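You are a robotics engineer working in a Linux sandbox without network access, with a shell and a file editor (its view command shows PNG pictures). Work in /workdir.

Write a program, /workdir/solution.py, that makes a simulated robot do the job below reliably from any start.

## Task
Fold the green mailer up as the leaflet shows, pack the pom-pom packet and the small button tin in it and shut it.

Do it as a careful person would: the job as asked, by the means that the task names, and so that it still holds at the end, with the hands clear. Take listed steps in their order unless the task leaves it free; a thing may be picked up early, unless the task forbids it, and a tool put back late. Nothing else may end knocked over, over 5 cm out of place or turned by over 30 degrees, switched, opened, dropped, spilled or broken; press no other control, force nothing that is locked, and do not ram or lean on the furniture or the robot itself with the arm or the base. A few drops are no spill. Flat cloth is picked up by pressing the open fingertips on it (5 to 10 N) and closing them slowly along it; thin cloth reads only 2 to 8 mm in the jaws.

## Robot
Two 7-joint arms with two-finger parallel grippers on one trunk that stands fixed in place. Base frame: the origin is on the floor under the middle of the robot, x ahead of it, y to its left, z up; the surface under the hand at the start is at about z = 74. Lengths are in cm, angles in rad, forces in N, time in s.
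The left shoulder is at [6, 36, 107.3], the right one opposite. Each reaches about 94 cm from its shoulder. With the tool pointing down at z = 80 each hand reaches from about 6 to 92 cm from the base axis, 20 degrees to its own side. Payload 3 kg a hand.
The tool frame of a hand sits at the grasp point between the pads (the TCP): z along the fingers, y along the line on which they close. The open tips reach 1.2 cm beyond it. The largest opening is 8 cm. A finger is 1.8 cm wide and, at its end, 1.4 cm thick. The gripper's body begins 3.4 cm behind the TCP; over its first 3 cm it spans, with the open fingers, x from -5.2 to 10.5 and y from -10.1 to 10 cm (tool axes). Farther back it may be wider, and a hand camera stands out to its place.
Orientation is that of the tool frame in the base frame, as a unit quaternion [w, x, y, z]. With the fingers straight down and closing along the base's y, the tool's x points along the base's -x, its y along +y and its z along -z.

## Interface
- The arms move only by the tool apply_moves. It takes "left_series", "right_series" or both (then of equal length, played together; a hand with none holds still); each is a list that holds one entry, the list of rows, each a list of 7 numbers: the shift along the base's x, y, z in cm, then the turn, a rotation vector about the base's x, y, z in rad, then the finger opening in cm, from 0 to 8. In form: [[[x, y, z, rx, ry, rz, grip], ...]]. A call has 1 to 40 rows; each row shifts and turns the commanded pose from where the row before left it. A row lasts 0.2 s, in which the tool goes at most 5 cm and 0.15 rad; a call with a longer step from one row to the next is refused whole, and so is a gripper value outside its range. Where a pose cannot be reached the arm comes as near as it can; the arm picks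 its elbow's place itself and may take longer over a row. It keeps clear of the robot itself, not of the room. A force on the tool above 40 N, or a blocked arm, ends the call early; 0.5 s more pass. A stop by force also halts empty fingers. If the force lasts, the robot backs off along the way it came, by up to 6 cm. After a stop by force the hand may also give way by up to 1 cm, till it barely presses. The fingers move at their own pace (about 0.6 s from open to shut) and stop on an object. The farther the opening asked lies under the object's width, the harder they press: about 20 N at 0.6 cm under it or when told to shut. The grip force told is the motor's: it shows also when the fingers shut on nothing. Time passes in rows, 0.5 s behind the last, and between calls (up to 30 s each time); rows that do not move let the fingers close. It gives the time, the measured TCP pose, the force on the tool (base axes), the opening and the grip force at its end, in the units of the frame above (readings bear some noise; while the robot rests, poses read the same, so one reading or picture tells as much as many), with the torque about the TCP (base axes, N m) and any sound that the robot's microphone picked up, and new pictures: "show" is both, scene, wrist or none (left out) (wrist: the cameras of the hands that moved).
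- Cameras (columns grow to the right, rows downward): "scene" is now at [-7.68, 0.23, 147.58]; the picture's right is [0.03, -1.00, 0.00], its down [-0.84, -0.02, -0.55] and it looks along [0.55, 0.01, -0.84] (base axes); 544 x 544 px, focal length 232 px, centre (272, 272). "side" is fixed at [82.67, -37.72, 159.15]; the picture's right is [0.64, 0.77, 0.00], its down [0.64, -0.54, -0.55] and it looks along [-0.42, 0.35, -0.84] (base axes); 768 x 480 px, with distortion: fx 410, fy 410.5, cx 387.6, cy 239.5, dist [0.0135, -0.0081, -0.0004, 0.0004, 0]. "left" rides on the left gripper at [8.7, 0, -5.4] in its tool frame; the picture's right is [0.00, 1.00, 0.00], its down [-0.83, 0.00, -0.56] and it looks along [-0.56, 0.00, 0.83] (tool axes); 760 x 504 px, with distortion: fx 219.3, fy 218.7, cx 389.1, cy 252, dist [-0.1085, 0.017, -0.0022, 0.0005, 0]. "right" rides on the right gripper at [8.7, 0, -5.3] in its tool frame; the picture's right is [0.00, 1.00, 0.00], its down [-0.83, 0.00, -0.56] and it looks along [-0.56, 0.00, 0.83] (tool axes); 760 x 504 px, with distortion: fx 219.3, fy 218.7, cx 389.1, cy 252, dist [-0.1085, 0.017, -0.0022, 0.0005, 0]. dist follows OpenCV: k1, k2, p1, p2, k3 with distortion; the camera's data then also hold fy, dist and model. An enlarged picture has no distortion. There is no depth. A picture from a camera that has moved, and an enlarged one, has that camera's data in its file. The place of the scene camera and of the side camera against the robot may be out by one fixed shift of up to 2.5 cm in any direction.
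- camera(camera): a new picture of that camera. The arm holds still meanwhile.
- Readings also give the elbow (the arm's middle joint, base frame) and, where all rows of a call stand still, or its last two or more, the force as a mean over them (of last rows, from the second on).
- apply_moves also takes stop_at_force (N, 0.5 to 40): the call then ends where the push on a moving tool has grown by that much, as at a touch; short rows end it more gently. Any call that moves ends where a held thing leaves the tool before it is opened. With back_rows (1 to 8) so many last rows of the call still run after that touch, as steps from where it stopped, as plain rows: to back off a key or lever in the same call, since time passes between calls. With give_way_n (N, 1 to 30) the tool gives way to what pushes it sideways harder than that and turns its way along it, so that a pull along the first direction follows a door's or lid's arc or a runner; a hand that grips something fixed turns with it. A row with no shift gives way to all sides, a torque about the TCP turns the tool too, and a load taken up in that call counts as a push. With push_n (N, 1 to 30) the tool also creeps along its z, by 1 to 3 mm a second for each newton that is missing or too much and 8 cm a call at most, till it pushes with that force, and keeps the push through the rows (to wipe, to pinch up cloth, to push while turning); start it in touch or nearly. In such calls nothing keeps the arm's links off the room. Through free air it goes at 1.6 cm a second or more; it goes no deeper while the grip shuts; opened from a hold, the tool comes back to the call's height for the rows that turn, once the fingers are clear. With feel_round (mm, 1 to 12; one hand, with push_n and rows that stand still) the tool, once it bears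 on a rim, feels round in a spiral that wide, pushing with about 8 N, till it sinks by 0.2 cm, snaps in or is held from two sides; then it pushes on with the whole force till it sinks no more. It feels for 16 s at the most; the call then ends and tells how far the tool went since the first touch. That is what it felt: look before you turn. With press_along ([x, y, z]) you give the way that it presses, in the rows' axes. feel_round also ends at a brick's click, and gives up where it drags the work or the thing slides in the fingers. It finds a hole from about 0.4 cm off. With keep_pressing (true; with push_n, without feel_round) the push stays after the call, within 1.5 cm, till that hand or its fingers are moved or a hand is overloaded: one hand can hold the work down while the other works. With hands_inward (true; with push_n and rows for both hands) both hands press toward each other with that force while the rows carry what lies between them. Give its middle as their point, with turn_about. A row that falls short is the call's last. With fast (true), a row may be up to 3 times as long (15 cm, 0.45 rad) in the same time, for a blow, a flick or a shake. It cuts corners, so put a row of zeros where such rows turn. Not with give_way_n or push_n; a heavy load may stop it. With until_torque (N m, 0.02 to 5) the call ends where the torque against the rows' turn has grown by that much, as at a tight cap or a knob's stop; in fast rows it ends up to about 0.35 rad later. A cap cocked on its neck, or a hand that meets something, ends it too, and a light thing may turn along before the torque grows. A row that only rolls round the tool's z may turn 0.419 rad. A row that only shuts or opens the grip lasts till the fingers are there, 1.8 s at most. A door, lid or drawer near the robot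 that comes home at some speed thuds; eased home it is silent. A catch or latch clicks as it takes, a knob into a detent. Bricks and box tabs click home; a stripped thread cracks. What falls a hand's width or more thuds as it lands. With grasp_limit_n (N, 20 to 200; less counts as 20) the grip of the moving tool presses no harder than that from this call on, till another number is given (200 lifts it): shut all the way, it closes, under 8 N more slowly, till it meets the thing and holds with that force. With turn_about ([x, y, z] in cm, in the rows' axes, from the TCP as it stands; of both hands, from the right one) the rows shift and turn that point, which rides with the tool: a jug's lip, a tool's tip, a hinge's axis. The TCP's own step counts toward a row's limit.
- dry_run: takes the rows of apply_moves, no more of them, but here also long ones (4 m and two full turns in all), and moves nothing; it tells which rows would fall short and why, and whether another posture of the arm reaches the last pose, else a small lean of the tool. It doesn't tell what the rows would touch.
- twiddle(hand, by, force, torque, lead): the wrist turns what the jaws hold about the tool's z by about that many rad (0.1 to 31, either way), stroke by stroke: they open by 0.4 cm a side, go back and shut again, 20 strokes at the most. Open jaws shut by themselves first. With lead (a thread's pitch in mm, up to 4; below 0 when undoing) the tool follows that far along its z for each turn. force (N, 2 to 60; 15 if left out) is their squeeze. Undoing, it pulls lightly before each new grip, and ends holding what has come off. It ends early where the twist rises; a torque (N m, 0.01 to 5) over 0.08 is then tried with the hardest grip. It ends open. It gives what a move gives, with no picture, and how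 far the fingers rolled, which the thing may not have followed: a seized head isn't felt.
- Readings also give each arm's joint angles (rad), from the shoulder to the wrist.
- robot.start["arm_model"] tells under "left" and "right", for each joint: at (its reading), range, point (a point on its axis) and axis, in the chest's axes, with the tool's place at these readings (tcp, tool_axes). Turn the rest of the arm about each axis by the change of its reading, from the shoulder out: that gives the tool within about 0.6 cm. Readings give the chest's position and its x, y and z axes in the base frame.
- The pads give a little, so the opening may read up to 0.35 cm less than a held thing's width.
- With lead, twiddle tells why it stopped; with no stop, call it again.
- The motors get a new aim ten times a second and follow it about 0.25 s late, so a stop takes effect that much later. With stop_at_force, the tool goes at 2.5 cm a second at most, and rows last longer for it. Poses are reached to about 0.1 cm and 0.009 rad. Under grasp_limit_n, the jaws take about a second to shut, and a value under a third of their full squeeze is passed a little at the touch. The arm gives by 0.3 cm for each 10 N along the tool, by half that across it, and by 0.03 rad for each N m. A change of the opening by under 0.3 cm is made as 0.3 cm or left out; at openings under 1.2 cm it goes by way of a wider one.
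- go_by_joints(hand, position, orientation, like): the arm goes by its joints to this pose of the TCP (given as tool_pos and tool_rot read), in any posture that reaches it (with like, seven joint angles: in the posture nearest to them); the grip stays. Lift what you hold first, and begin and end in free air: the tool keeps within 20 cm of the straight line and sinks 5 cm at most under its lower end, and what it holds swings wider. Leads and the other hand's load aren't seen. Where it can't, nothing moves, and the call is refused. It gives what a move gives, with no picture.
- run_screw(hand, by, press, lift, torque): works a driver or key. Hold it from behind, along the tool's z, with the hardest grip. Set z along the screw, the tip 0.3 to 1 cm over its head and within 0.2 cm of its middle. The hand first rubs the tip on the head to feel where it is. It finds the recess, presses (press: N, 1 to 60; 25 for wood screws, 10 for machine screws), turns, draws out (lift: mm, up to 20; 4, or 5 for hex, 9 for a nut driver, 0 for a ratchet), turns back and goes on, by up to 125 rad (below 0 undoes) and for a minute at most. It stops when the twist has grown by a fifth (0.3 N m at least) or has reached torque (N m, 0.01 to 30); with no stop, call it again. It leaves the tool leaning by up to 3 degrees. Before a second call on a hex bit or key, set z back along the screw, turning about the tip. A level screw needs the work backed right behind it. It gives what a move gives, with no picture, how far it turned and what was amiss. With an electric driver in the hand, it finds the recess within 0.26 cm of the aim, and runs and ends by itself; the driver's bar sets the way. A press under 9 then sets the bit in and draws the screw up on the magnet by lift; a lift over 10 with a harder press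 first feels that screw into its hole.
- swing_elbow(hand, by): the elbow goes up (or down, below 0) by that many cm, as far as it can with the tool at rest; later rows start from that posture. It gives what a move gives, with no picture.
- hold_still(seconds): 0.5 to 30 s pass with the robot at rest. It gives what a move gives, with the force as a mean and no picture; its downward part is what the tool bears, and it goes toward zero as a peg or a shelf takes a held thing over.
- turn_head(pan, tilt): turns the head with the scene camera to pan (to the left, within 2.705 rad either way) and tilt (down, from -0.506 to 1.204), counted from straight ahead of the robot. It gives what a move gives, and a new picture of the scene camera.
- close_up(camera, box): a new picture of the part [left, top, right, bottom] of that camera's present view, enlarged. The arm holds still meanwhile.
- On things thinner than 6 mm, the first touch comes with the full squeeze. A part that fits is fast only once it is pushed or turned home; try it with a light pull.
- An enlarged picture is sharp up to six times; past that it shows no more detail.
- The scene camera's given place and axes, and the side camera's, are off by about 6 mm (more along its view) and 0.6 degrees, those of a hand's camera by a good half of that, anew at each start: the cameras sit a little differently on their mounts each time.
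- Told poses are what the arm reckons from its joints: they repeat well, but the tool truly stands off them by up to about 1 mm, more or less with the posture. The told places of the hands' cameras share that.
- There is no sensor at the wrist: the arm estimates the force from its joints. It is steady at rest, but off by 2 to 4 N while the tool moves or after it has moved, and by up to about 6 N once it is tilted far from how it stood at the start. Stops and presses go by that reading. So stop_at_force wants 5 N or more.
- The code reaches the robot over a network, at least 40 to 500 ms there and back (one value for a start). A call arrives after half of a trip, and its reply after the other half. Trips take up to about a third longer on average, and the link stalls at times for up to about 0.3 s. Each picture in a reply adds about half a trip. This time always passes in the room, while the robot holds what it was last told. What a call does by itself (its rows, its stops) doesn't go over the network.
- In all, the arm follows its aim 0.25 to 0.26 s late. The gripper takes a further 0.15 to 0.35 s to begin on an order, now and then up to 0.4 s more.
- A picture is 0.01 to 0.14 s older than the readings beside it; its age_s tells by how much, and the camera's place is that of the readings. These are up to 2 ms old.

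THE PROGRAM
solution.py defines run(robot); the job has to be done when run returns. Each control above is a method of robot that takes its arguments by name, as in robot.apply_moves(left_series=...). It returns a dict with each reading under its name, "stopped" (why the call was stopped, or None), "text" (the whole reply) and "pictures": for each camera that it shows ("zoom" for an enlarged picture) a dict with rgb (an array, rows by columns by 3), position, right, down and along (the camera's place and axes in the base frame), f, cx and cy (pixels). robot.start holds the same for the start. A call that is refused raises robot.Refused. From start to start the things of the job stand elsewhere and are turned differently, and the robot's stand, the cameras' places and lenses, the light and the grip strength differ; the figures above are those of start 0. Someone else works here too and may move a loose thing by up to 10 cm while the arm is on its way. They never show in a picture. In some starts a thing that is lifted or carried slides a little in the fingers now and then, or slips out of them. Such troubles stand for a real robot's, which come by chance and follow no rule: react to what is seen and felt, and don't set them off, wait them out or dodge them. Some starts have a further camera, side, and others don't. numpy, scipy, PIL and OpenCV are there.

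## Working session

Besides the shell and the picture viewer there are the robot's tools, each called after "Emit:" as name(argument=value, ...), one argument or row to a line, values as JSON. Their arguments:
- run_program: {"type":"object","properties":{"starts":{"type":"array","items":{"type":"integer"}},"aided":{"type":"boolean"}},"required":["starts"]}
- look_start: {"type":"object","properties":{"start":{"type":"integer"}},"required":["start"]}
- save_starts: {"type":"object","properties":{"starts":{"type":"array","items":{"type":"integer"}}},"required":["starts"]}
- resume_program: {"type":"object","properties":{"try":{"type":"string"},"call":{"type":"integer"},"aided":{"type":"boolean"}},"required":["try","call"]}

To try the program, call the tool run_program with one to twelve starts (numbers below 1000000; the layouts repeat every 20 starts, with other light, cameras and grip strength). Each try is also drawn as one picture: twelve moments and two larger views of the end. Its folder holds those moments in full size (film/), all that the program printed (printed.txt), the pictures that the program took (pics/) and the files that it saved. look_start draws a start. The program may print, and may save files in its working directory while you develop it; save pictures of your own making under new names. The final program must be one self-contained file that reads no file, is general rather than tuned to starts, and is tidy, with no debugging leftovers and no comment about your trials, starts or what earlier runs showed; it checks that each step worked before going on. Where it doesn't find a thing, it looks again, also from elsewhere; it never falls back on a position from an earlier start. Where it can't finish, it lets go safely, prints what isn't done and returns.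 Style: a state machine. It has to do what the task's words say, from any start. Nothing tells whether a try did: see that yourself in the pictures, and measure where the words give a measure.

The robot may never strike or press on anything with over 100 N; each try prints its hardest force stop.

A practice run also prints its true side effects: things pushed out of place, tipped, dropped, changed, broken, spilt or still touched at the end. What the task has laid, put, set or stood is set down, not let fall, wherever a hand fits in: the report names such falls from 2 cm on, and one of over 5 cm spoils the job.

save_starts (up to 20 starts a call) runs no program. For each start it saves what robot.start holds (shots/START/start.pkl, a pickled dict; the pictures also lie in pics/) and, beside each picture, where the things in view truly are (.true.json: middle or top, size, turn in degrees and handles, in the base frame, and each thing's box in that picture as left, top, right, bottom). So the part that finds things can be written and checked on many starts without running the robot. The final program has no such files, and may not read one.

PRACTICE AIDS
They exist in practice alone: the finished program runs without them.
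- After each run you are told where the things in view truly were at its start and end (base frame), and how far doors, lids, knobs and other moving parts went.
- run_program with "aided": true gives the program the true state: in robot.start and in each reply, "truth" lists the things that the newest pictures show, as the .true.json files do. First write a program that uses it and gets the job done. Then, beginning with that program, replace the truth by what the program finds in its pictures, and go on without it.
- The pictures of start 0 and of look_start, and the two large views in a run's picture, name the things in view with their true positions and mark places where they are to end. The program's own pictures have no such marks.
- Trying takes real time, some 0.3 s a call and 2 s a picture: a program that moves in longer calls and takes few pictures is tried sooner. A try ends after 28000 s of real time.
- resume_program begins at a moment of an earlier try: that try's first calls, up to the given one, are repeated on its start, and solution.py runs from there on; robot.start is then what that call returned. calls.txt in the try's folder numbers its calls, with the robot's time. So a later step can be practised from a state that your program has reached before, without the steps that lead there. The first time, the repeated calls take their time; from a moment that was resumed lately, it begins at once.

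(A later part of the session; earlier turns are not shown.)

```bash
cd /workdir && wc -l src/*.py && cat dev/build.sh && cat src/5_pushing.py
```

```text
  181 src/1_geometry.py
  296 src/2_vision.py
  158 src/3_arms.py
  260 src/4_strokes.py
  108 src/5_pushing.py
  144 src/6_cell.py
  370 src/7_job.py
 1517 total
#!/bin/bash
# dev/build.sh [final | RUN:STATE] ['python settings']
cd /workdir; cat src/[1-9]*.py > solution.py
if [ "$1" != final ]; then
  cat dev/harness.py >> solution.py
  if [ -n "$1" ] && [ "$1" != - ]; then f=$(ls runs/${1%:*}*/state_${1#*:}_*.txt | sort -V | head -1); echo "STATE='$(cat $f)'" >> solution.py; echo $f; fi
  echo "$2" >> solution.py
fi
python3 -m py_compile solution.py

# ---------------------------------------------------------------- pushing the flat blank

Table = namedtuple("Table", "z edge far")
Push = namedtuple("Push", "track normal result")
GYRATION = 14.3  # how far from its centre the blank's friction acts
FINGERS = 1.45  # half the width of the shut fingertips


def flat(points):
    """Places on the table as complex numbers."""
    return np.asarray(points)[..., 0] + 1j * np.asarray(points)[..., 1]


def straight_edges():
    """Where a fingertip fits against the blank's outline: places from its centre, and inward normals."""
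    outlines = [np.float32(panel.corners[:, :2]) for panel in PANELS.values()]

    def on_card(z):
        return any(cv2.pointPolygonTest(outline, (z.real, z.imag), False) >= 0 for outline in outlines)

    rim = [(p, n) for points, normals in RIMS.values() for p, n in zip(flat(points), flat(normals))]
    fit = [(p, n) for p, n in rim if all(on_card(p + n * complex(-0.2, aside)) for aside in (-1.6, 1.6))
           and not any(on_card(p + n * complex(out, aside)) for out in (0.4, 2, 4.5) for aside in (-2, 0, 2))]
    places, normals = np.array(fit[::3]).T
    return places - flat(CENTRE), -normals


class PushPlanner:
    """Searches for pushes of one finger that bring the blank square to the table's near edge.

    A push in a fixed direction of the blank moves it along an arc. States are the place of the
    blank's centre and its heading, both as complex numbers.
    """

    def __init__(self, table, things):
        self.table, self.things = table, things
        places, normals = straight_edges()
        place, normal, skew, length = np.broadcast_arrays(
            places[:, None, None], normals[:, None, None], np.radians([-9, 0, 9])[:, None], vec(1.5, 3, 5, 8, 12, 17))
        force = normal * np.exp(1j * skew)
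        rate = (np.conj(place) * force).imag / GYRATION ** 2 + 1e-9
        travel = length / abs(force + 1j * rate * place)
        keep = abs(rate * travel) < np.radians(48)
        self.place, self.normal, self.length = place[keep], normal[keep], length[keep]
        self.pivot, self.angle = (1j * force / rate)[keep], (rate * travel)[keep]
        corners = np.vstack([panel.corners for panel in PANELS.values()])
        self.hull = flat(cv2.convexHull(np.float32(corners[:, :2]))[:, 0]) - flat(CENTRE)

    def distance(self, centre, heading):
        """How far a state is from those in which the front wall overhangs."""
        base, yaw = centre - flat(CENTRE) * heading, abs(np.angle(heading))
        ahead = np.maximum(abs(base.real - self.table.edge - 8.6) - 0.6, 0)
        return np.sqrt(ahead ** 2 + np.maximum(abs(base.imag) - 4, 0) ** 2 + (GYRATION * np.maximum(yaw - 0.1, 0)) ** 2)

    def trespass(self, centre, heading):
        """By how much the blank comes too near the edge, the back of the table or other things."""
        hull = centre[:, None] + heading[:, None] * self.hull
        worst = np.maximum.reduce([self.table.edge + 7 - centre.real, hull.real.max(1) - self.table.far + 2,
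                                   abs(hull.imag).max(1) - 40])
        for thing in self.things:
            worst = np.maximum(worst, 6.5 - abs(hull - thing).min(1))
        return np.maximum(worst, 0)

    def carried(self, points, share):
        return self.pivot + (points - self.pivot) * np.exp(1j * self.angle * share)

    def successors(self, centre, heading, spare):
        """The pushes for which the hand has room, with some to spare, and the states they lead to."""
        finger = self.place - FINGERS * self.normal
        track = centre[:, None] + heading[:, None] * np.array(
            [finger - self.normal, self.carried(finger, 0.5), self.carried(finger, 1)])[:, None]
        room = np.minimum.reduce([track.real - self.table.edge - 2.5, min(self.table.far - 11.5, 74) - track.real,
                                  33 - abs(track.imag), *(abs(track - thing) - 7.5 for thing in self.things)])
        state, push = np.nonzero(room.min(0) > spare)
        return (state, push, centre[state] + heading[state] * self.carried(0, 1)[push],
                heading[state] * np.exp(1j * self.angle[push]))

    def plan(self, mailer):
        """The first push of the best series, or None if none gains anything."""
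        centre, heading = np.array([flat(mailer.world(CENTRE))]), np.exp(1j * np.radians([mailer.yaw]))
        start = centre[0], heading[0]
        first, spent, best = None, np.zeros(1), (4 * self.distance(*start) + 20, None)
        for _ in range(10):
            allowed = self.trespass(centre, heading)
            state, push, centre, heading = self.successors(centre, heading, 0 if first is None else 1.5)
            first, spent = push if first is None else first[state], spent[state] + 5 + 0.3 * self.length[push]
            left = self.distance(centre, heading)
            order = np.argsort(spent + 2 * left)
            order = order[self.trespass(centre[order], heading[order]) <= allowed[state[order]]]
            cell = np.round(centre[order] / 1.5) + 1000 * np.round(np.angle(heading[order]) / 0.1)
            order = order[np.sort(np.unique(cell, return_index=True)[1])[:300]]
            if not len(order):
                break
            centre, heading, first, spent, left = (a[order] for a in (centre, heading, first, spent, left))
            cost = spent + 4 * left + 6 * (left > 0)
            best = min(best, (cost.min(), first[cost.argmin()]), key=lambda option: option[0])
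            if spent.min() + 5 > best[0]:
                break
        return None if best[1] is None else self.describe(best[1], mailer, *start)

    def describe(self, push, mailer, centre, heading):
        finger = self.place - FINGERS * self.normal
        track = [(finger - 1.2 * self.normal)[push]] + [self.carried(finger, s)[push] for s in np.linspace(0, 1, 7)]
        base = centre + heading * self.carried(-flat(CENTRE), 1)[push]
        result = replace(mailer, x=base.real, y=base.imag, yaw=wrap(mailer.yaw + np.degrees(self.angle[push])))
        normal = np.degrees(np.angle(heading * self.normal[push]) + self.angle[push] / 2)
        return Push([(z.real, z.imag) for z in centre + heading * np.array(track)], normal, result)
```

```bash
cd /workdir && cat src/7_job.py
```

```text
# ---------------------------------------------------------------- the job

State = namedtuple("State", "name act folds back", defaults=({}, 0))  # the folds to check; how far a trouble sets back
TRIES = 4


class Job(Workplace):
    """The steps of the job. Each one takes the holds that it needs."""

    def __init__(self, robot):
        super().__init__(robot)
        self.things = []  # where the things to pack lie
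        self.load = None  # the item in a hand, and the pose in which it was picked up
        self.centred = False
        self.troubles = Counter()

    def states(self):
        walls = {"back": 80, "front": 84}
        states = [
            State("find the mailer", self.survey),
            State("make room for the blank", self.make_room),
            State("square the blank to the table's edge", self.square_blank, back=1),
            State("make room for the hands", self.make_room),
            State("raise the front wall", self.raise_front_wall, {"front": 84}, back=2),
            State("loosen the back wall", self.loosen_back_wall, {**walls, "back": 25}),
            State("raise the back wall", self.raise_back_wall, walls),
            State("bring the mailer within easy reach", self.centre_mailer, walls)]
        for side in (RIGHT, LEFT):
            for end, stroke in (("back", back_ear_stroke()), ("front", front_ear_stroke())):
                ear = f"{HAND[side]} {end} ear"
                states.append(State(f"turn in the {ear}", partial(self.fold, side, stroke, ON_SIDE), {**walls, ear: 88}))
        for side in (RIGHT, LEFT):
            outer = f"{HAND[side]} outer"
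            states += [State(f"raise the {outer} wall", partial(self.raise_side, side), {"back": 80, outer: 44}),
                       State(f"lock the {HAND[side]} inner wall", partial(self.lock_side, side), {outer: 90})]
        states += [State(f"pack the {item.name}", partial(self.pack, item)) for item in (PACKET, TIN)]
        for side in (RIGHT, LEFT):
            wing = f"{HAND[side]} wing"
            states.append(State(f"fold the {wing}", partial(self.fold, side, wing_stroke(), SIDE_PINCH), {"lid": 0, wing: 90}))
        return states + [State("fold the tuck flap", self.fold_flap, {"lid": -20}),
                         State("shut the lid", self.shut_lid, {"lid": 90, "flap": 90})]

    def stand_clear(self):
        """After a trouble, put down or let go of everything, the working hand first."""
        for side in sorted(HAND, key=lambda side: self.holds[side] is not None):
            for step in (self.put_back, self.let_go, self.back_out, self.rest):
                try:
                    self.arms.take_stock(side)
                    step(side)
                except Trouble as trouble:
                    print(f"While standing clear: {trouble}")

    def recover(self, creases):
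        """Find the mailer as a trouble has left it, and bring it back if it is out of easy reach."""
        self.look(*creases)
        astray = self.mailer.off(Frame(self.work_x(), 0, self.table.z, 0)) > 5
        if self.centred and astray and self.mailer.folds.get("lid", 0) < 10:
            self.centre_mailer()

    # ---- finding things

    def survey(self):
        """Find the blank and the table, and learn from them how the cameras sit."""
        anew = self.troubles["find the mailer"]
        self.arms.move_both({side: [Pose(vec(48, (32 + 2 * anew) * side, self.table.z + 30), DOWN, 8)] for side in HAND})
        self.scene = self.robot.turn_head(pan=0.0, tilt=0.97 - 0.04 * anew)["pictures"]["scene"]
        blank = match_coarsely(View(self.scene), Mailer(50, 0, self.table.z, 0), range(-180, 180, 5))
        middle, pictures = Frame(*blank.world(CENTRE), 0), []
        side = LEFT if middle.y > 0 else RIGHT
        for camera, slant, reach in ((180, 0, 6), (90, 18, -2), (0, 0, 7)):
            place = turn((0, 0, 1), camera) @ vec(reach - anew, 0, 26 + anew)
            self.arms.move(side, middle.pose(side, Pose(place, lean(camera - 180, slant, camera), None)), speed=4)
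            pictures.append(self.view(HAND[side]).picture)
        self.rest(side)
        sight = match_coarsely(View(pictures[1]), blank, blank.yaw + np.arange(-6, 7, 3))
        blank, self.mounts[HAND[side]], share = fit_edges(pictures, sight, loose_mount=HAND_MOUNT)
        if share < 0.75:
            raise Trouble("the hand's camera doesn't see a flat blank")
        self.mounts["scene"] = None
        view = self.zoom(blank.world(CENTRE), 34)
        seen = match_coarsely(view, blank, blank.yaw + np.arange(-3, 4, 3))
        shift = np.r_[view.axes @ vec(blank.x - seen.x, blank.y - seen.y, 0), 0, 0, 0]
        _, self.mounts["scene"], share = fit_edges([view.picture], blank, (), shift, HEAD_MOUNT, move=False)
        edge = find_table_edge(View(pictures[-1], self.mounts[HAND[side]]), blank)
        if share < 0.75 or np.linalg.norm(self.mounts["scene"][:3]) > 5.5 or edge is None:
            raise Trouble("the cameras don't agree")
        self.mailer = blank
        self.table = Table(self.table.z, edge, find_far_limit(View(self.scene, self.mounts["scene"]), blank, edge))

    def find_on_table(self, item):
        """Where the item lies on the table, by the head's camera or else by a hand's."""
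        for y, reach in ((20 * item.side, 40), (0, 75)):
            view = self.zoom(vec(self.table.edge + 22, y, self.table.z), reach)
            place = find_item(view, item, self.table.z, self.table.edge)
            if place:
                return place
        for side in (item.side, -item.side):
            self.rest(side)
            self.arms.move(side, Pose(vec(self.table.edge + 16, 24 * side, self.table.z + 28), DOWN, 8))
            place = find_item(self.view(HAND[side]), item, self.table.z, self.table.edge)
            self.rest(side)
            if place:
                return place
        raise Trouble(f"the {item.name} isn't seen")

    def find_in_box(self, item):
        """Where the item lies flat on the mailer's floor, by its hand's camera; or None."""
        clear, over = (self.mailer.pose(LEFT, Pose(vec(x, item.spot[1], 27), DOWN, None)) for x in (-4, 2))
        self.arms.move(item.side, clear, over)
        place = find_item(self.view(HAND[item.side]), item, self.table.z + CARD, self.table.edge)
        self.arms.move(item.side, clear)
        self.rest(item.side)
        if place is None:
            return None
        rim = self.mailer.local(place.world(np.c_[item.outline, np.zeros(len(item.outline))]))
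        return place if (abs(rim[:, :2]) < (WALL_X + 0.5, SIDE_Y)).all() else None

    # ---- moving the things to pack

    def pick(self, item, place, slant):
        """Grasp the item with the hand leaning toward the robot by an angle, and lift it a little."""
        side = item.side
        place = replace(place, yaw=(place.yaw + 95) % 180 - 95 if item is PACKET else 0)
        self.rest(side, item.width + 2.6)
        for height in (13, 5, 5, 5):
            aimed_at = place
            self.arms.move(side, *(place.pose(LEFT, item_grasp(0, 0, z, slant)) for z in (13, height)), speed=4)
            place = find_item(self.view(HAND[side]), item, place.z, self.table.edge, near=place)
            if place is None:
                raise Trouble(f"the {item.name} isn't under the hand")
            place = replace(place, yaw=aimed_at.yaw + (wrap(2 * (place.yaw - aimed_at.yaw)) / 2 if item is PACKET else 0))
            if height < 13 and place.off(aimed_at) < 1.2:
                break
        grasp = place.pose(LEFT, item_grasp(0, 0, GRASP_HEIGHT, slant))
        self.arms.move(side, grasp.shifted(z=2.1))
        if self.arms.move(side, grasp, speed=0.4, stop_at_force=8):
            raise Trouble(f"a finger came down on the {item.name}")
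        self.arms.open(side, 0, grasp_limit_n=20)
        self.load = item, grasp
        self.arms.move(side, self.arms.aim[side].shifted(z=0.8), speed=0.5)
        if abs(self.arms.read(side, "opening") - item.width) > 0.5:
            raise Trouble(f"the {item.name} isn't in the fingers")

    def set_down(self, item, pose):
        """Lower the item toward a pose till something bears it or the hand, and let go."""
        self.arms.move(item.side, pose, speed=0.2, stop_at_force=6)
        self.load = None
        self.arms.move(item.side, self.arms.pose(item.side).shifted(z=0.1).opened(item.width + 0.8))
        self.arms.wait(0.5)
        self.arms.move(item.side, self.arms.aim[item.side].shifted(-1, 0, 9), grasp_limit_n=200)

    def put_back(self, side):
        """If the hand still has an item, set it down where it was picked up."""
        if self.load and self.load[0].side == side:
            (item, grasp), now, self.load = self.load, self.arms.aim[side], None
            if self.arms.read(side, "opening") > item.width / 3:
                if np.linalg.norm(now.p - grasp.p) > 2:
                    self.arms.move(side, now.shifted(z=grasp.p[2] + 10 - now.p[2]), grasp.shifted(z=10), grasp.shifted(z=1))
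                self.set_down(item, grasp)

    def put_aside(self, item):
        """Move the item out of the way of the card and of the hands, if it isn't; gives where it lies."""
        def in_the_way(x, y):
            return abs(y) < 32.5 or x < (self.work_x() + 4.5 if abs(y) < 38 else 47)

        card = flat(np.vstack([RIMS[name][0] @ R.T + t for name, (R, t) in self.mailer.placements().items()]))
        place, y = self.find_on_table(item), 33.5 * item.side
        free = [x for x in np.arange(self.table.edge + 7, min(self.table.far - 8, 70))
                if not in_the_way(x, y) and abs(card - complex(x, y)).min() > 7]
        if in_the_way(place.x, place.y) and free:
            spot = Frame(min(free, key=lambda x: abs(x - place.x)), y, self.table.z, 55 if item is PACKET else 0)
            self.pick(item, place, -18)
            put = spot.pose(LEFT, item_grasp(0, 0, GRASP_HEIGHT, -18))
            self.arms.move(item.side, put.shifted(z=0.8), speed=1.5, spin=0.1)
            self.set_down(item, put)
            self.rest(item.side)
            place = self.find_on_table(item)
        return place

    def make_room(self):
        self.things = [complex(place.x, place.y) for place in map(self.put_aside, (PACKET, TIN))]

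    def fetch(self, item):
        """Pick the item up. If it lies close to the box, the box has to make way first."""
        side, place = item.side, self.find_on_table(item)
        x, y, _ = self.mailer.local((place.x, place.y, 0))
        if abs(x) < WALL_X + 1 and abs(y) < SIDE_Y + 1:
            raise Trouble(f"the {item.name} lies askew in the mailer")
        if abs(y) < 21:
            self.drag(-side, self.work_x(), side * np.clip(side * place.y - 24, -15, 0))
            self.let_go(-side)
            place = self.put_aside(item)
            self.centre_mailer()
        self.pick(item, place, GRASP_SLANT)

    def pack(self, item):
        side, (x, y) = item.side, item.spot
        self.let_go_all()
        self.look()
        if self.troubles[f"pack the {item.name}"] and self.find_in_box(item):
            return
        self.fetch(item)
        self.arms.move(side, self.arms.aim[side].shifted(z=9))
        self.arms.move(side, *(self.mailer.pose(LEFT, item_grasp(*point)) for point in ((-1, 28 * side, 11), (0, y, 10))))
        held = find_item(self.view(HAND[side]), item, self.table.z + 10 - GRASP_HEIGHT, self.table.edge)
        if held is None:
            raise Trouble(f"the {item.name} isn't seen in the fingers")
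        x -= np.clip(self.mailer.local((held.x, held.y, 0))[0], -1.5, 1.5)
        self.arms.move(side, *(self.mailer.pose(LEFT, item_grasp(x, y, z)) for z in (9, 3.4)), speed=1)
        self.set_down(item, self.mailer.pose(LEFT, item_grasp(x, y, 1.5)))
        if self.find_in_box(item) is None:
            raise Trouble(f"the {item.name} doesn't lie in the mailer")

    # ---- folding

    def square_blank(self):
        planner = PushPlanner(self.table, self.things)
        self.look()
        for _ in range(24):
            if planner.distance(flat(self.mailer.world(CENTRE)), np.exp(1j * np.radians(self.mailer.yaw))) < 0.8:
                return
            push = planner.plan(self.mailer)
            if push is None:
                break
            self.push(push)
        raise Trouble("the blank can't be pushed to the table's edge")

    def push(self, push):
        side = LEFT if np.mean(push.track, 0)[1] > 0 else RIGHT
        R = lean(0, 0, side * ((side * push.normal + 60) % 180 + 30))
        track = [tip_at((x, y, self.table.z), R, 0) for x, y in push.track]
        self.rest(side, 0)
        self.arms.move(side, track[0].shifted(z=14), track[0].shifted(z=3.5), speed=4)
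        if self.arms.move(side, track[0].shifted(z=0.7), speed=0.5, stop_at_force=10):
            raise Trouble("something lies under the finger")
        self.arms.hover(side, 0.13)
        height = self.arms.aim[side].p[2] - track[0].p[2]
        self.arms.move(side, *(pose.shifted(z=height) for pose in track[1:]), speed=0.5, stop_at_force=9)
        away = -0.8 * vec(*cos_sin(push.normal), 0)
        self.arms.move(side, self.arms.aim[side].shifted(*away).shifted(z=0.4), speed=0.5)
        self.arms.move(side, self.arms.aim[side].shifted(z=12), speed=4)
        self.rest(side)
        self.look(expected=push.result)

    def raise_front_wall(self):
        like, (approach, *legs) = front_wall_stroke()
        self.play(RIGHT, Stroke(like, [approach]))
        self.hold(LEFT, ON_BASE)
        self.play(RIGHT, Stroke(None, legs))
        self.let_go(LEFT)
        self.rest(RIGHT)

    def loosen_back_wall(self):
        """Lift the base against the back wall, so that the lid stands off the table afterward."""
        self.drag(RIGHT, max(min(self.table.far - 32, 49), self.table.edge + 6.5), 0)
        self.hold(RIGHT, LEVER)
        self.hold(LEFT, ON_BACK)
        self.move(RIGHT, *map(lever_pose, range(0, 66, 5)), speed=1)
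        self.arms.wait(5)
        self.move(RIGHT, *map(lever_pose, range(60, 34, -5)), speed=1)
        self.let_go(LEFT)
        self.move(RIGHT, *map(lever_pose, range(30, -1, -5)), speed=1)

    def raise_back_wall(self):
        self.hold(LEFT, ON_SIDE)
        self.let_go(RIGHT)
        self.look("back")
        self.fold(RIGHT, back_wall_stroke(np.clip(self.mailer.folds["back"], 15, 50)), ON_SIDE)

    def work_x(self):
        """Where the base has to be for the arms to get at all its sides."""
        return max(min(self.table.far - 17, 52), self.table.edge + 9)

    def centre_mailer(self):
        self.let_go(LEFT)
        self.drag(RIGHT, self.work_x(), 0)
        self.let_go(RIGHT)
        self.centred = True

    def fold(self, side, stroke, hold):
        """Play a stroke with one hand while the other holds the mailer."""
        self.let_go(side)
        self.hold(-side, hold)
        self.play(side, stroke)
        self.rest(side)

    def raise_side(self, side):
        """Lift the mailer by its front wall, hook a fingertip under the side and swing it up."""
        self.let_go(side)
        self.hold(-side, FRONT_PINCH)
        if side == RIGHT:
            self.play(side, back_wall_nudge())
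        grasp, put = self.arms.aim[-side], partial(self.mailer.pose, side)
        self.play(side, Stroke((0, 25, 20, 135, 75, 40, -55), [Leg([side_hook(-4.2, 24.5, 6)])]))
        self.arms.move_both({side: [put(side_hook(-4.2, 24, 1.15))], -side: [grasp.shifted(z=3 if side == RIGHT else 2.2)]}, 1)
        self.move(side, side_hook(-4.2, 21.6, 1.15), speed=0.4)
        self.arms.move_both({side: [put(side_hook(-4.2, 21.4, 1.3)), put(side_arc(15))],
                             -side: [grasp.shifted(z=0.3), grasp.shifted(z=-0.2)]}, 0.4)
        self.play(side, Stroke(None, [Leg([*map(side_arc, range(20, 91, 5))], 0.8, dwell=4),
                                      Leg([*map(side_arc, range(85, 44, -10)), side_arc(45).shifted(0, 1, 5)], 1.5)]))
        self.rest(side)

    def lock_side(self, side):
        """Roll the inner panel in, squeeze its tabs over their slots and press them in till both click."""
        outer, top, inner = (f"{HAND[side]} {part}" for part in ("outer", "top", "inner"))
        if self.mailer.folds[outer] < 80:
            self.arms.clicks = 0
        self.hold(-side, FRONT_PINCH)
        self.play(side, gathering_stroke() if top in self.mailer.folds else roll_stroke())
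        self.mailer = self.mailer.folded({top: 55, inner: 62})
        self.arms.open(-side, 1.3)
        for _ in range(10):
            self.play(side, squeeze_stroke(self.arms.read(side, "opening")))
            if self.arms.read(side, "opening") < 1:
                self.play(side, seating_stroke())
            if self.arms.clicks >= 2:
                break
        else:
            raise Trouble("the tabs didn't click")
        self.mailer = self.mailer.folded({top: 85, inner: 95, "front": 88, "back": 88})
        self.play(side, Stroke(None, [Leg([side_jaws(9.2, 4, 3)], 0.3), Leg([side_jaws(9.2, 13, 3).shifted(-1)])]))
        self.rest(side)
        self.let_go(-side)

    def fold_flap(self):
        """The head sees the folded flap edge on, so the fingers tell whether it came along."""
        like, legs = flap_stroke(self.mailer.folds["lid"] + self.mailer.folds["back"] - 90)
        self.hold(RIGHT, SIDE_PINCH)
        self.play(LEFT, Stroke(like, legs[:-2]))
        self.check_pinch(LEFT, CARD)
        self.play(LEFT, Stroke(None, legs[-2:]))
        self.rest(LEFT)
        self.mailer = self.mailer.folded({"flap": 60})

    def shut_lid(self):
        """Close the lid, and look from the side whether it stays down with the hands off."""
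        self.fold(LEFT, closing_stroke(), ON_RIM)
        self.let_go(RIGHT)
        self.play(RIGHT, Stroke(ON_SIDE.like, [Leg([Pose(vec(0, 11, 14), ON_SIDE.pose.R, 8)])]))
        seen, share = fit_mailer(self.view("right"), self.mailer.folded({"lid": 90, "flap": 90}), ["lid"])
        self.rest(RIGHT)
        self.mailer = self.mailer.folded(seen.folds)
        if share < 0.4 or seen.folds["lid"] + seen.folds["back"] < 173:
            raise Trouble("the lid hasn't stayed shut")


def run(robot):
    job = Job(robot)
    states, now, unsure = job.states(), 0, None
    while now < len(states):
        state = states[now]
        try:
            if unsure is not None and job.mailer:
                job.recover(unsure)
            unsure = None
            state.act()
            if state.folds:
                job.check_folds(state.folds)
            now += 1
        except Trouble as trouble:
            print(f"Trying to {state.name}: {trouble}")
            job.stand_clear()
            job.troubles[state.name] += 1
            if job.troubles[state.name] == TRIES:
                print("Not done:", "; ".join(left.name for left in states[now:]))
                return
            now -= state.back
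            unsure = {**states[now].folds, **state.folds}
    print("The mailer is folded, packed and shut.")
```

```bash
cd /workdir && cat src/1_geometry.py src/2_vision.py
```

```text
"""Fold the green mailer, pack the pom-pom packet and the button tin in it, and shut it.

Lengths are in cm and angles in degrees. The mailer's own frame has its origin under the middle
of the base, x toward the lid and y to the left. Strokes are written in that frame for the left
hand (side +1) and are mirrored for the right one (side -1).
"""
from collections import Counter, namedtuple
from contextlib import suppress
from dataclasses import dataclass, field, replace
from functools import partial

import cv2
import numpy as np
from scipy.optimize import least_squares, minimize
from scipy.spatial.transform import Rotation

LEFT, RIGHT = 1, -1
HAND = {LEFT: "left", RIGHT: "right"}


class Trouble(Exception):
    """A step did not go as it should."""


class Dropped(Trouble):
    """What a hand held has left it."""


# ---------------------------------------------------------------- geometry

def vec(*values):
    return np.array(values, float)


def cos_sin(angle):
    return np.cos(np.radians(angle)), np.sin(np.radians(angle))


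def wrap(angle):
    return (angle + 180) % 360 - 180


def turn(axis, angle):
    return Rotation.from_rotvec(vec(*axis) * np.radians(angle)).as_matrix()


def rotvec(matrix):
    return Rotation.from_matrix(matrix).as_rotvec()


def lean(toward, by, camera):
    """A hand whose top leans toward one azimuth, with its camera standing toward another."""
    c, s = cos_sin(toward)
    return turn((-s, c, 0), by) @ turn((0, 0, 1), camera) @ np.diag([1.0, -1.0, -1.0])


class Pose(namedtuple("Pose", "p R grip")):
    """The TCP's place, the tool's axes and the opening (None keeps it)."""

    def shifted(self, x=0.0, y=0.0, z=0.0):
        return self._replace(p=self.p + vec(x, y, z))

    def opened(self, grip):
        return self._replace(grip=grip)


def tip_at(point, R, grip=None, tip=(0, 0, 1.2)):
    """The pose that puts a point of the fingers, given in tool axes, at a place."""
    return Pose(vec(*point) - R @ vec(*tip), R, grip)


@dataclass(frozen=True)
class Frame:
    """A place and a heading on the table."""
    x: float
    y: float
    z: float
    yaw: float

    @property
    def R(self):
        return turn((0, 0, 1), self.yaw)

    def world(self, points):
        return np.asarray(points, float) @ self.R.T + vec(self.x, self.y, self.z)

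    def local(self, points):
        return (np.asarray(points, float) - vec(self.x, self.y, self.z)) @ self.R

    def pose(self, side, pose):
        """A left-hand pose in this frame, as the hand on that side takes it."""
        mirror = np.diag([1.0, side, 1.0])
        return Pose(self.world(mirror @ pose.p), self.R @ mirror @ pose.R @ mirror, pose.grip)

    def off(self, other):
        """How far the two frames are apart, at a hand's width from their origins."""
        return np.hypot(self.x - other.x, self.y - other.y) + 0.2 * abs(wrap(self.yaw - other.yaw))


# ---------------------------------------------------------------- the mailer's card

CARD = 0.3
WALL_X, WALL_TOP, SIDE_Y = 5.65, 6.6, 9.32
CENTRE = vec(5, 0, 0)  # of the flat blank's weight
LID_HINGE, LID_LENGTH = vec(5.8, 0, 6.45), 10.97
Panel = namedtuple("Panel", "parent hinge outward corners")


def cut_panels():
    """The blank: each panel with its parent, its hinge and its outline as it lies flat."""
    def both(half):
        return half + [(x, -y) for x, y in reversed(half)]

    notch = [(-11.87 + 1.1 * c, 1.1 * s) for c, s in map(cos_sin, (15, 45, 70, 90))]
    corner = map(cos_sin, (0, 22, 45, 68, 90))
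    ear = [(11.7, 8.99), (11.55, 11.85), (10.1, 14.25), (6.45, 14.25), (6.0, 13.9), (5.95, 8.99)]
    wing = [(22.4, 8.2), (20.5, 13.65), (17.0, 13.65), (16.1, 13.1), (14.4, 11.9), (13.4, 10.9),
            (12.8, 10.0), (12.35, 8.9), (12.3, 8.2)]
    panels = {
        "base": (None, (0, 0), (1, 0), both([(-5.65, 9.32), (5.65, 9.32)])),
        "front": ("base", (-5.65, 0), (-1, 0), both(notch + [(-11.87, 9.05), (-5.65, 9.05)])),
        "back": ("base", (5.65, 0), (1, 0), both([(5.65, 9.05), (11.95, 9.05)])),
        "lid": ("back", (11.95, 0), (1, 0), both([(11.95, 8.3), (22.92, 8.3)])),
        "flap": ("lid", (22.92, 0), (1, 0), both([(22.92, 7.8)] + [(26.2 + 2.42 * s, 5.38 + 2.42 * c) for c, s in corner])),
    }
    for s, name in HAND.items():
        for part, parent, y, corners in (
                ("front ear", "front", 8.99, [(-x, y) for x, y in ear]),
                ("back ear", "back", 8.99, ear),
                ("wing", "lid", 8.2, wing),
                ("outer", "base", 9.32, [(-5.85, 9.32), (-5.85, 15.63), (5.85, 15.63), (5.85, 9.32)]),
                ("top", name + " outer", 15.63, [(-5.4, 15.63), (-5.4, 16.31), (5.4, 16.31), (5.4, 15.63)]),
                ("inner", name + " top", 16.31, [(-5.4, 16.31), (-5.1, 22.5), (5.1, 22.5), (5.4, 16.31)])):
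            panels[f"{name} {part}"] = (parent, (0, s * y), (0, s), [(a, s * b) for a, b in corners])
    return {name: Panel(parent, vec(*hinge, 0), vec(*outward, 0), np.array([(x, y, 0.0) for x, y in corners]))
            for name, (parent, hinge, outward, corners) in panels.items()}


def along_rim(corners, step=0.5):
    """Points round an outline, each with the outward normal of its edge."""
    ahead = np.roll(corners, -1, 0)
    sense = np.sign(np.cross(corners, ahead)[:, 2].sum())
    points, normals = [], []
    for a, b in zip(corners, ahead):
        length = np.linalg.norm(b - a)
        count = int(length / step) + 1
        points += [a + (b - a) * (i + 0.5) / count for i in range(count)]
        normals += [np.cross(b - a, vec(0, 0, sense)) / length] * count
    return np.array(points), np.array(normals)


PANELS = cut_panels()
RIMS = {name: along_rim(panel.corners) for name, panel in PANELS.items()}


@dataclass(frozen=True)
class Mailer(Frame):
    """Where the mailer is and how far each of its creases is folded."""
    folds: dict = field(default_factory=dict)

    def folded(self, folds):
        return replace(self, folds={**self.folds, **folds})

    def placements(self):
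        """For each panel, the turn and shift that take it from the flat blank to where it is."""
        placed = {"base": (self.R, vec(self.x, self.y, self.z + CARD / 2))}
        for name, (parent, hinge, outward, _) in PANELS.items():
            if parent and self.folds.get(name):
                R, t = placed[parent]
                fold = turn((outward[1], -outward[0], 0), self.folds[name])
                placed[name] = R @ fold, t + R @ (hinge - fold @ hinge)
            elif parent:
                placed[name] = placed[parent]
        return placed

    def faces(self, eye):
        """The same, for the face of each panel that is seen from a point."""
        return {name: (R, t + R[:, 2] * np.sign(R[:, 2] @ (eye - t)) * CARD / 2)
                for name, (R, t) in self.placements().items()}


# ---------------------------------------------------------------- pictures

HEAD_MOUNT, HAND_MOUNT = vec(2, 2, 2, 0.7, 0.7, 0.7), vec(0.35, 0.35, 1, 0.35, 0.35, 0.35)  # how far off they may sit


class View:
    """A picture with its camera, put right by a shift (cm) and a turn (degrees) in its own axes."""

    def __init__(self, picture, mount=None):
        self.picture, self.mount = picture, mount
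        self.rgb = np.asarray(picture["rgb"])
        self.eye = vec(*picture["position"])
        self.axes = np.array([picture["right"], picture["down"], picture["along"]], float)
        if mount is not None:
            self.eye = self.eye + mount[:3] @ self.axes
            self.axes = Rotation.from_rotvec(np.radians(mount[3:])).as_matrix().T @ self.axes
        self.focal = vec(picture["f"], picture.get("fy", picture["f"]))
        self.centre = vec(picture["cx"], picture["cy"]) - 0.5

    def project(self, points):
        local = (np.asarray(points, float) - self.eye) @ self.axes.T
        x, y = np.moveaxis(local[..., :2] / np.maximum(local[..., 2:], 1e-3), -1, 0)
        if self.picture.get("dist") is not None:
            k1, k2, p1, p2, k3 = self.picture["dist"]
            r2 = np.minimum(x * x + y * y, 8)
            k = 1 + r2 * (k1 + r2 * (k2 + r2 * k3))
            x, y = x * k + 2 * p1 * x * y + p2 * (r2 + 2 * x * x), y * k + p1 * (r2 + 2 * y * y) + 2 * p2 * x * y
        return np.stack([x, y], -1) * self.focal + self.centre

    def pixel_size(self, point):
        return np.linalg.norm(point - self.eye) / self.focal[0]

    def smooth(self):
        return cv2.GaussianBlur(self.rgb.astype(np.float32), (0, 0), 0.7)


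def sample(image, pixels):
    pixels = np.clip(pixels, -9999, 9999).astype(np.float32)
    return cv2.remap(image, pixels[..., 0], pixels[..., 1], cv2.INTER_LINEAR)


def is_green(rgb):
    r, g, b = np.moveaxis(rgb, -1, 0)
    return (g > 1.2 * r + 3) & (g > 1.08 * b + 2)


def is_wood(rgb):
    r, g, b = np.moveaxis(rgb, -1, 0)
    return (r > 1.3 * b + 8) & (r > g)


def is_red(rgb):
    r, g, b = np.moveaxis(rgb, -1, 0)
    return (r > 1.45 * g + 8) & (g - b < 0.28 * (r - g))


def is_blue(rgb):
    r, g, b = np.moveaxis(rgb, -1, 0)
    return (b > 1.2 * r + 8) & (b > 1.1 * g + 2)


def disc(radius):
    size = 2 * max(1, int(round(radius))) + 1
    return cv2.getStructuringElement(cv2.MORPH_ELLIPSE, (size, size))


def fill(shape, polygons):
    mask = np.zeros(shape, np.uint8)
    for polygon in polygons:
        cv2.fillPoly(mask, [np.int32(np.round(np.clip(polygon, -9999, 9999) * 16))], 1, shift=4)
    return mask


class Chart:
    """A grid over the table; its rows run along x and its columns along y."""

    def __init__(self, step, x=(12, 110), y=(-70, 70)):
        self.step, self.origin = step, vec(x[0], y[0])
        self.x, self.y = np.meshgrid(np.arange(*x, step), np.arange(*y, step), indexing="ij")

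    def of(self, view, z, image=None):
        """What a view shows on the level z, as from straight above."""
        points = np.stack([self.x, self.y, np.full_like(self.x, z)], -1)
        return sample(view.smooth() if image is None else image, view.project(points))

    def cells(self, points):
        return ((np.asarray(points)[..., :2] - self.origin) / self.step)[..., ::-1]

    def place(self, cell):
        return vec(*cell)[::-1] * self.step + self.origin


# ---------------------------------------------------------------- finding the mailer

def silhouette(view, mailer):
    return fill(view.rgb.shape[:2], [view.project(PANELS[name].corners @ R.T + t)
                                     for name, (R, t) in mailer.faces(view.eye).items()])


def match_coarsely(view, mailer, yaws):
    """The mailer moved to where its silhouette, cast on the table, covers the green best."""
    chart = Chart(0.6, (-15, 150), (-90, 90))
    score = chart.of(view, mailer.z + CARD, np.where(is_green(view.smooth()), 1, -1).astype(np.float32))
    best = (-np.inf, mailer)
    for yaw in yaws:
        guess = replace(mailer, yaw=yaw)
        shadows = []
        for name, (R, t) in guess.placements().items():
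            rays = PANELS[name].corners @ R.T + t - view.eye
            shadows.append(chart.cells(view.eye + rays * (mailer.z + CARD - view.eye[2]) / rays[:, 2:]))
        low, high = np.floor(np.vstack(shadows).min(0)), np.vstack(shadows).max(0)
        stencil = fill(np.int32(high - low + 2)[::-1], [s - low for s in shadows]).astype(np.float32)
        _, value, _, cell = cv2.minMaxLoc(cv2.matchTemplate(score, stencil, cv2.TM_CCORR))
        if value > best[0]:
            dy, dx = (vec(*cell) - low) * chart.step
            best = value, replace(guess, x=guess.x + dx, y=guess.y + dy)
    return best[1]


def scan_creases(view, mailer, creases):
    """Set each crease to the angle at which the model covers the green and meets its cut edges best."""
    smooth, size = view.smooth(), view.pixel_size(mailer.world(CENTRE))
    green = is_green(smooth).astype(np.uint8)
    worth = np.where(green, 1, np.where(is_wood(smooth), -1, -0.3)) * size ** 2
    flutes = cv2.GaussianBlur(np.float32(cv2.morphologyEx(green, cv2.MORPH_CLOSE, disc(0.35 / size)) > green),
                              (0, 0), 0.2 / size)

    def score(guess):
        points, normals = (np.vstack(part) for part in zip(*(
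            (RIMS[name][0] @ R.T + t, RIMS[name][1] @ R.T) for name, (R, t) in guess.placements().items())))
        facing = ((view.eye - points) * normals).sum(1) > 0
        return (worth * silhouette(view, guess)).sum() + 2 * sample(flutes, view.project(points[None]))[0] @ facing

    for name in creases:
        expected = mailer.folds.get(name, 0)
        best = max(range(-42, 100, 3), key=lambda angle: score(mailer.folded({name: angle})) - 0.02 * abs(angle - expected))
        mailer = mailer.folded({name: best})
    return mailer


def rim_pixels(view, mailer, chosen):
    faces = mailer.faces(view.eye)
    return view.project(np.vstack([RIMS[name][0][which] @ faces[name][0].T + faces[name][1]
                                   for name, which in chosen.items()]))


def find_edges(view, mailer, reach):
    """Pair the points of the model's silhouette with the nearest end of the green.

    Gives the points chosen on each panel, the pixels found, the directions searched and the
    share of the silhouette that was found, of as much as nothing hides.
    """
    covered, smooth = silhouette(view, mailer).astype(np.float32), view.smooth()
    steps = np.arange(-reach - 2.5, reach + 2.6, 0.5)
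    green, greenness = is_green(smooth).astype(np.float32), smooth[..., 1] - smooth[..., 0]
    size = vec(*covered.shape[::-1])
    chosen, found, ways, total = {}, [], [], 0
    for name, (R, t) in mailer.faces(view.eye).items():
        points, normals = RIMS[name]
        pixels = view.project(points @ R.T + t)
        along = view.project((points + 0.2 * np.cross(normals, (0, 0, 1))) @ R.T + t) - pixels
        outward = view.project((points + 0.2 * normals) @ R.T + t) - pixels
        way = along[:, ::-1] * (1, -1) / (np.linalg.norm(along, axis=1, keepdims=True) + 1e-9)
        way *= np.where((way * outward).sum(1, keepdims=True) < 0, -1, 1)
        beyond = pixels[:, None] + way[:, None] * vec(1.6, 3, 5)[:, None]
        outer = (sample(covered, beyond).max(1) < 0.5) & ((pixels > 8) & (pixels < size - 8)).all(1)
        line = pixels[:, None] + way[:, None] * steps[:, None]
        inside = sample(green, line) > 0.5
        ends = inside[:, :-9] & inside[:, 2:-7] & inside[:, 4:-5] & ~inside[:, 5:-4] & ~inside[:, 7:-2]
        nearest = np.where(ends, abs(steps[4:-5]), np.inf).argmin(1)
        good = outer & ends.any(1)
        window = nearest[:, None] + np.arange(9)
        drop = np.take_along_axis(np.maximum(-np.diff(sample(greenness, line)), 0), window, 1) + 1e-6
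        offset = (drop * (steps[window] + 0.25)).sum(1) / drop.sum(1)
        open_to_view = inside[:, -1] | is_wood(sample(smooth, line[:, :1])[:, 0])
        chosen[name], total = good, total + (good | outer & open_to_view).sum()
        found.append((pixels + way * offset[:, None])[good])
        ways.append(way[good])
    found = np.vstack(found)
    return chosen, found, np.vstack(ways), len(found) / max(total, 1)


def fit_edges(pictures, mailer, creases=(), mount=None, loose_mount=None, move=True):
    """Fit the mailer's place, some of its creases and, if it is loose, the camera's mount.

    Gives the mailer, the mount and the share of the silhouette that lies on an edge.
    """
    mount = np.zeros(6) if mount is None else mount
    spread = np.r_[np.full(3, 20 if move else 1e-3), np.full(len(creases), 4.0),
                   np.full(6, 1e-3) if loose_mount is None else loose_mount]
    free = spread > 0.01
    belief = np.r_[np.full(3, 0.5), np.full(len(creases), 1.0), np.full(6, 3.0)][free]

    def unpack(values):
        change = np.zeros(len(spread))
        change[free] = values * spread[free]
        folds = {name: mailer.folds.get(name, 0) + d for name, d in zip(creases, change[3:])}
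        moved = replace(mailer, x=mailer.x + change[0], y=mailer.y + change[1], yaw=wrap(mailer.yaw + change[2]))
        return moved.folded(folds), mount + change[-6:]

    def misses(values, pairs, usual):
        guess, shift = unpack(values)
        gaps = np.concatenate([((rim_pixels(View(picture, shift), guess, chosen) - found) * ways).sum(1)
                               for picture, (chosen, found, ways, _) in zip(pictures, pairs)])
        return np.r_[np.sign(gaps) * usual * np.sqrt(np.log1p((gaps / usual) ** 2)), belief * values]

    values = np.zeros(free.sum())
    for reach in (1.6, 0.9, 0.5, 0.35):
        guess, shift = unpack(values)
        views = [View(picture, shift) for picture in pictures]
        pairs = [find_edges(view, guess, max(2, reach / view.pixel_size(guess.world((0, 0, 0))))) for view in views]
        if min(len(pair[1]) for pair in pairs) < 30:
            return guess, shift, 0.0
        values = least_squares(misses, values, args=(pairs, 0.4 + reach), x_scale="jac", max_nfev=12).x
    return (*unpack(values), min(pair[3] for pair in pairs))


def fit_mailer(view, mailer, creases):
    """The mailer's place and the angles of some creases, and how well they fit."""
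    for _ in range(2 if creases else 1):
        mailer, _, share = fit_edges([view.picture], scan_creases(view, mailer, creases), creases, view.mount)
    return mailer, share


# ---------------------------------------------------------------- the table and the things to pack

Item = namedtuple("Item", "name side colour outline band width spot")
PACKET = Item("pom-pom packet", LEFT, is_red, vec((4.25, 2.4), (-4.25, 2.4), (-4.25, -2.4), (4.25, -2.4)),
              band=(0.5, 2.1), width=4.8, spot=(-0.3, 2.9))
TIN = Item("button tin", RIGHT, is_blue, 2.7 * vec(*map(cos_sin, range(0, 360, 15))),
           band=(1.8, 2.3), width=5.3, spot=(-1.2, -3.2))


def woodiness(chart, view, mailer):
    """How like the table round the mailer each cell is, from 0 to about 1; NaN on the mailer."""
    top = chart.of(view, mailer.z)
    card = cv2.dilate(chart.of(view, mailer.z, silhouette(view, mailer)), disc(1 / chart.step))
    ring = cv2.dilate(card, disc(4 / chart.step)) > card
    light = top.sum(-1)
    usual_light = np.percentile(light[ring], 70)
    warmth = (top[..., 0] - top[..., 2]) / np.maximum(light, usual_light / 1.5)
    return np.where(card, np.nan, warmth / np.percentile(warmth[ring], 65))


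def find_table_edge(view, mailer):
    """The x of the table's near edge, from a view that looks toward the robot; or None."""
    x, y, _ = mailer.world(CENTRE)
    chart = Chart(0.1, (14, x + 2), (y - 32, y + 32))
    profile = np.nanmedian(woodiness(chart, view, mailer), 1)
    off = np.flatnonzero(profile < 0.55)
    return float(chart.x[off[-1], 0]) if len(off) and off[-1] < len(profile) - 30 else None


def find_far_limit(view, mailer, edge):
    """The x up to which the middle of the table is free."""
    chart = Chart(0.5, (edge + 2, edge + 60), (-26, 26))
    taken = (woodiness(chart, view, mailer) < 0.55).astype(np.uint8)
    taken = cv2.morphologyEx(taken, cv2.MORPH_OPEN, np.ones((3, 25), np.uint8))
    return float(chart.x[(taken > 0) & (chart.x > edge + 25)].min(initial=edge + 60))


def item_silhouette(view, item, place):
    corners = [place.world(np.c_[item.outline, np.full(len(item.outline), z)]) for z in item.band]
    return cv2.convexHull(view.project(np.vstack(corners)).astype(np.float32))[:, 0]


def find_item(view, item, level, edge, near=None):
    """Where the item lies flat on a level: the patch of its colour that fits its shape, or None."""
    chart = Chart(0.25, (edge - 2, edge + 48), (-58, 58))
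    coloured = item.colour(view.smooth()).astype(np.uint8)
    count, patches, stats, centres = cv2.connectedComponentsWithStats(
        cv2.morphologyEx(chart.of(view, level + item.band[1], coloured), cv2.MORPH_CLOSE, disc(5)))
    area = cv2.contourArea(np.float32(item.outline)) / chart.step ** 2
    fits = []
    for patch in range(1, count):
        if not 0.3 < stats[patch, cv2.CC_STAT_AREA] / area < 2.5:
            continue
        guess = Frame(*chart.place(centres[patch]), level, 0.0)
        if near is None or np.hypot(guess.x - near.x, guess.y - near.y) < 3:
            cells = np.argwhere(patches == patch) * chart.step + chart.origin
            pixels = view.project(np.c_[cells, np.full(len(cells), level + item.band[1])])
            fits.append(fit_item(view, item, guess, cv2.convexHull(pixels.astype(np.float32))[:, 0]))
    overlap, place = max(fits, key=lambda fit: fit[0], default=(0, None))
    return place if overlap > 0.6 else None


def fit_item(view, item, guess, hull):
    def mismatch(values):
        model = item_silhouette(view, item, Frame(values[0], values[1], guess.z, 20 * values[2]))
        common = cv2.intersectConvexConvex(model, hull)[0]
        return -common / (cv2.contourArea(model) + cv2.contourArea(hull) - common)

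    start = min((vec(guess.x, guess.y, yaw / 20) for yaw in range(-90, 90, 10)), key=mismatch)
    best = minimize(mismatch, start, method="Nelder-Mead",
                    options={"initial_simplex": start + np.r_[np.zeros((1, 3)), np.eye(3) / 2], "xatol": 0.01})
    return -best.fun, Frame(best.x[0], best.x[1], guess.z, (20 * best.x[2] + 90) % 180 - 90)
```

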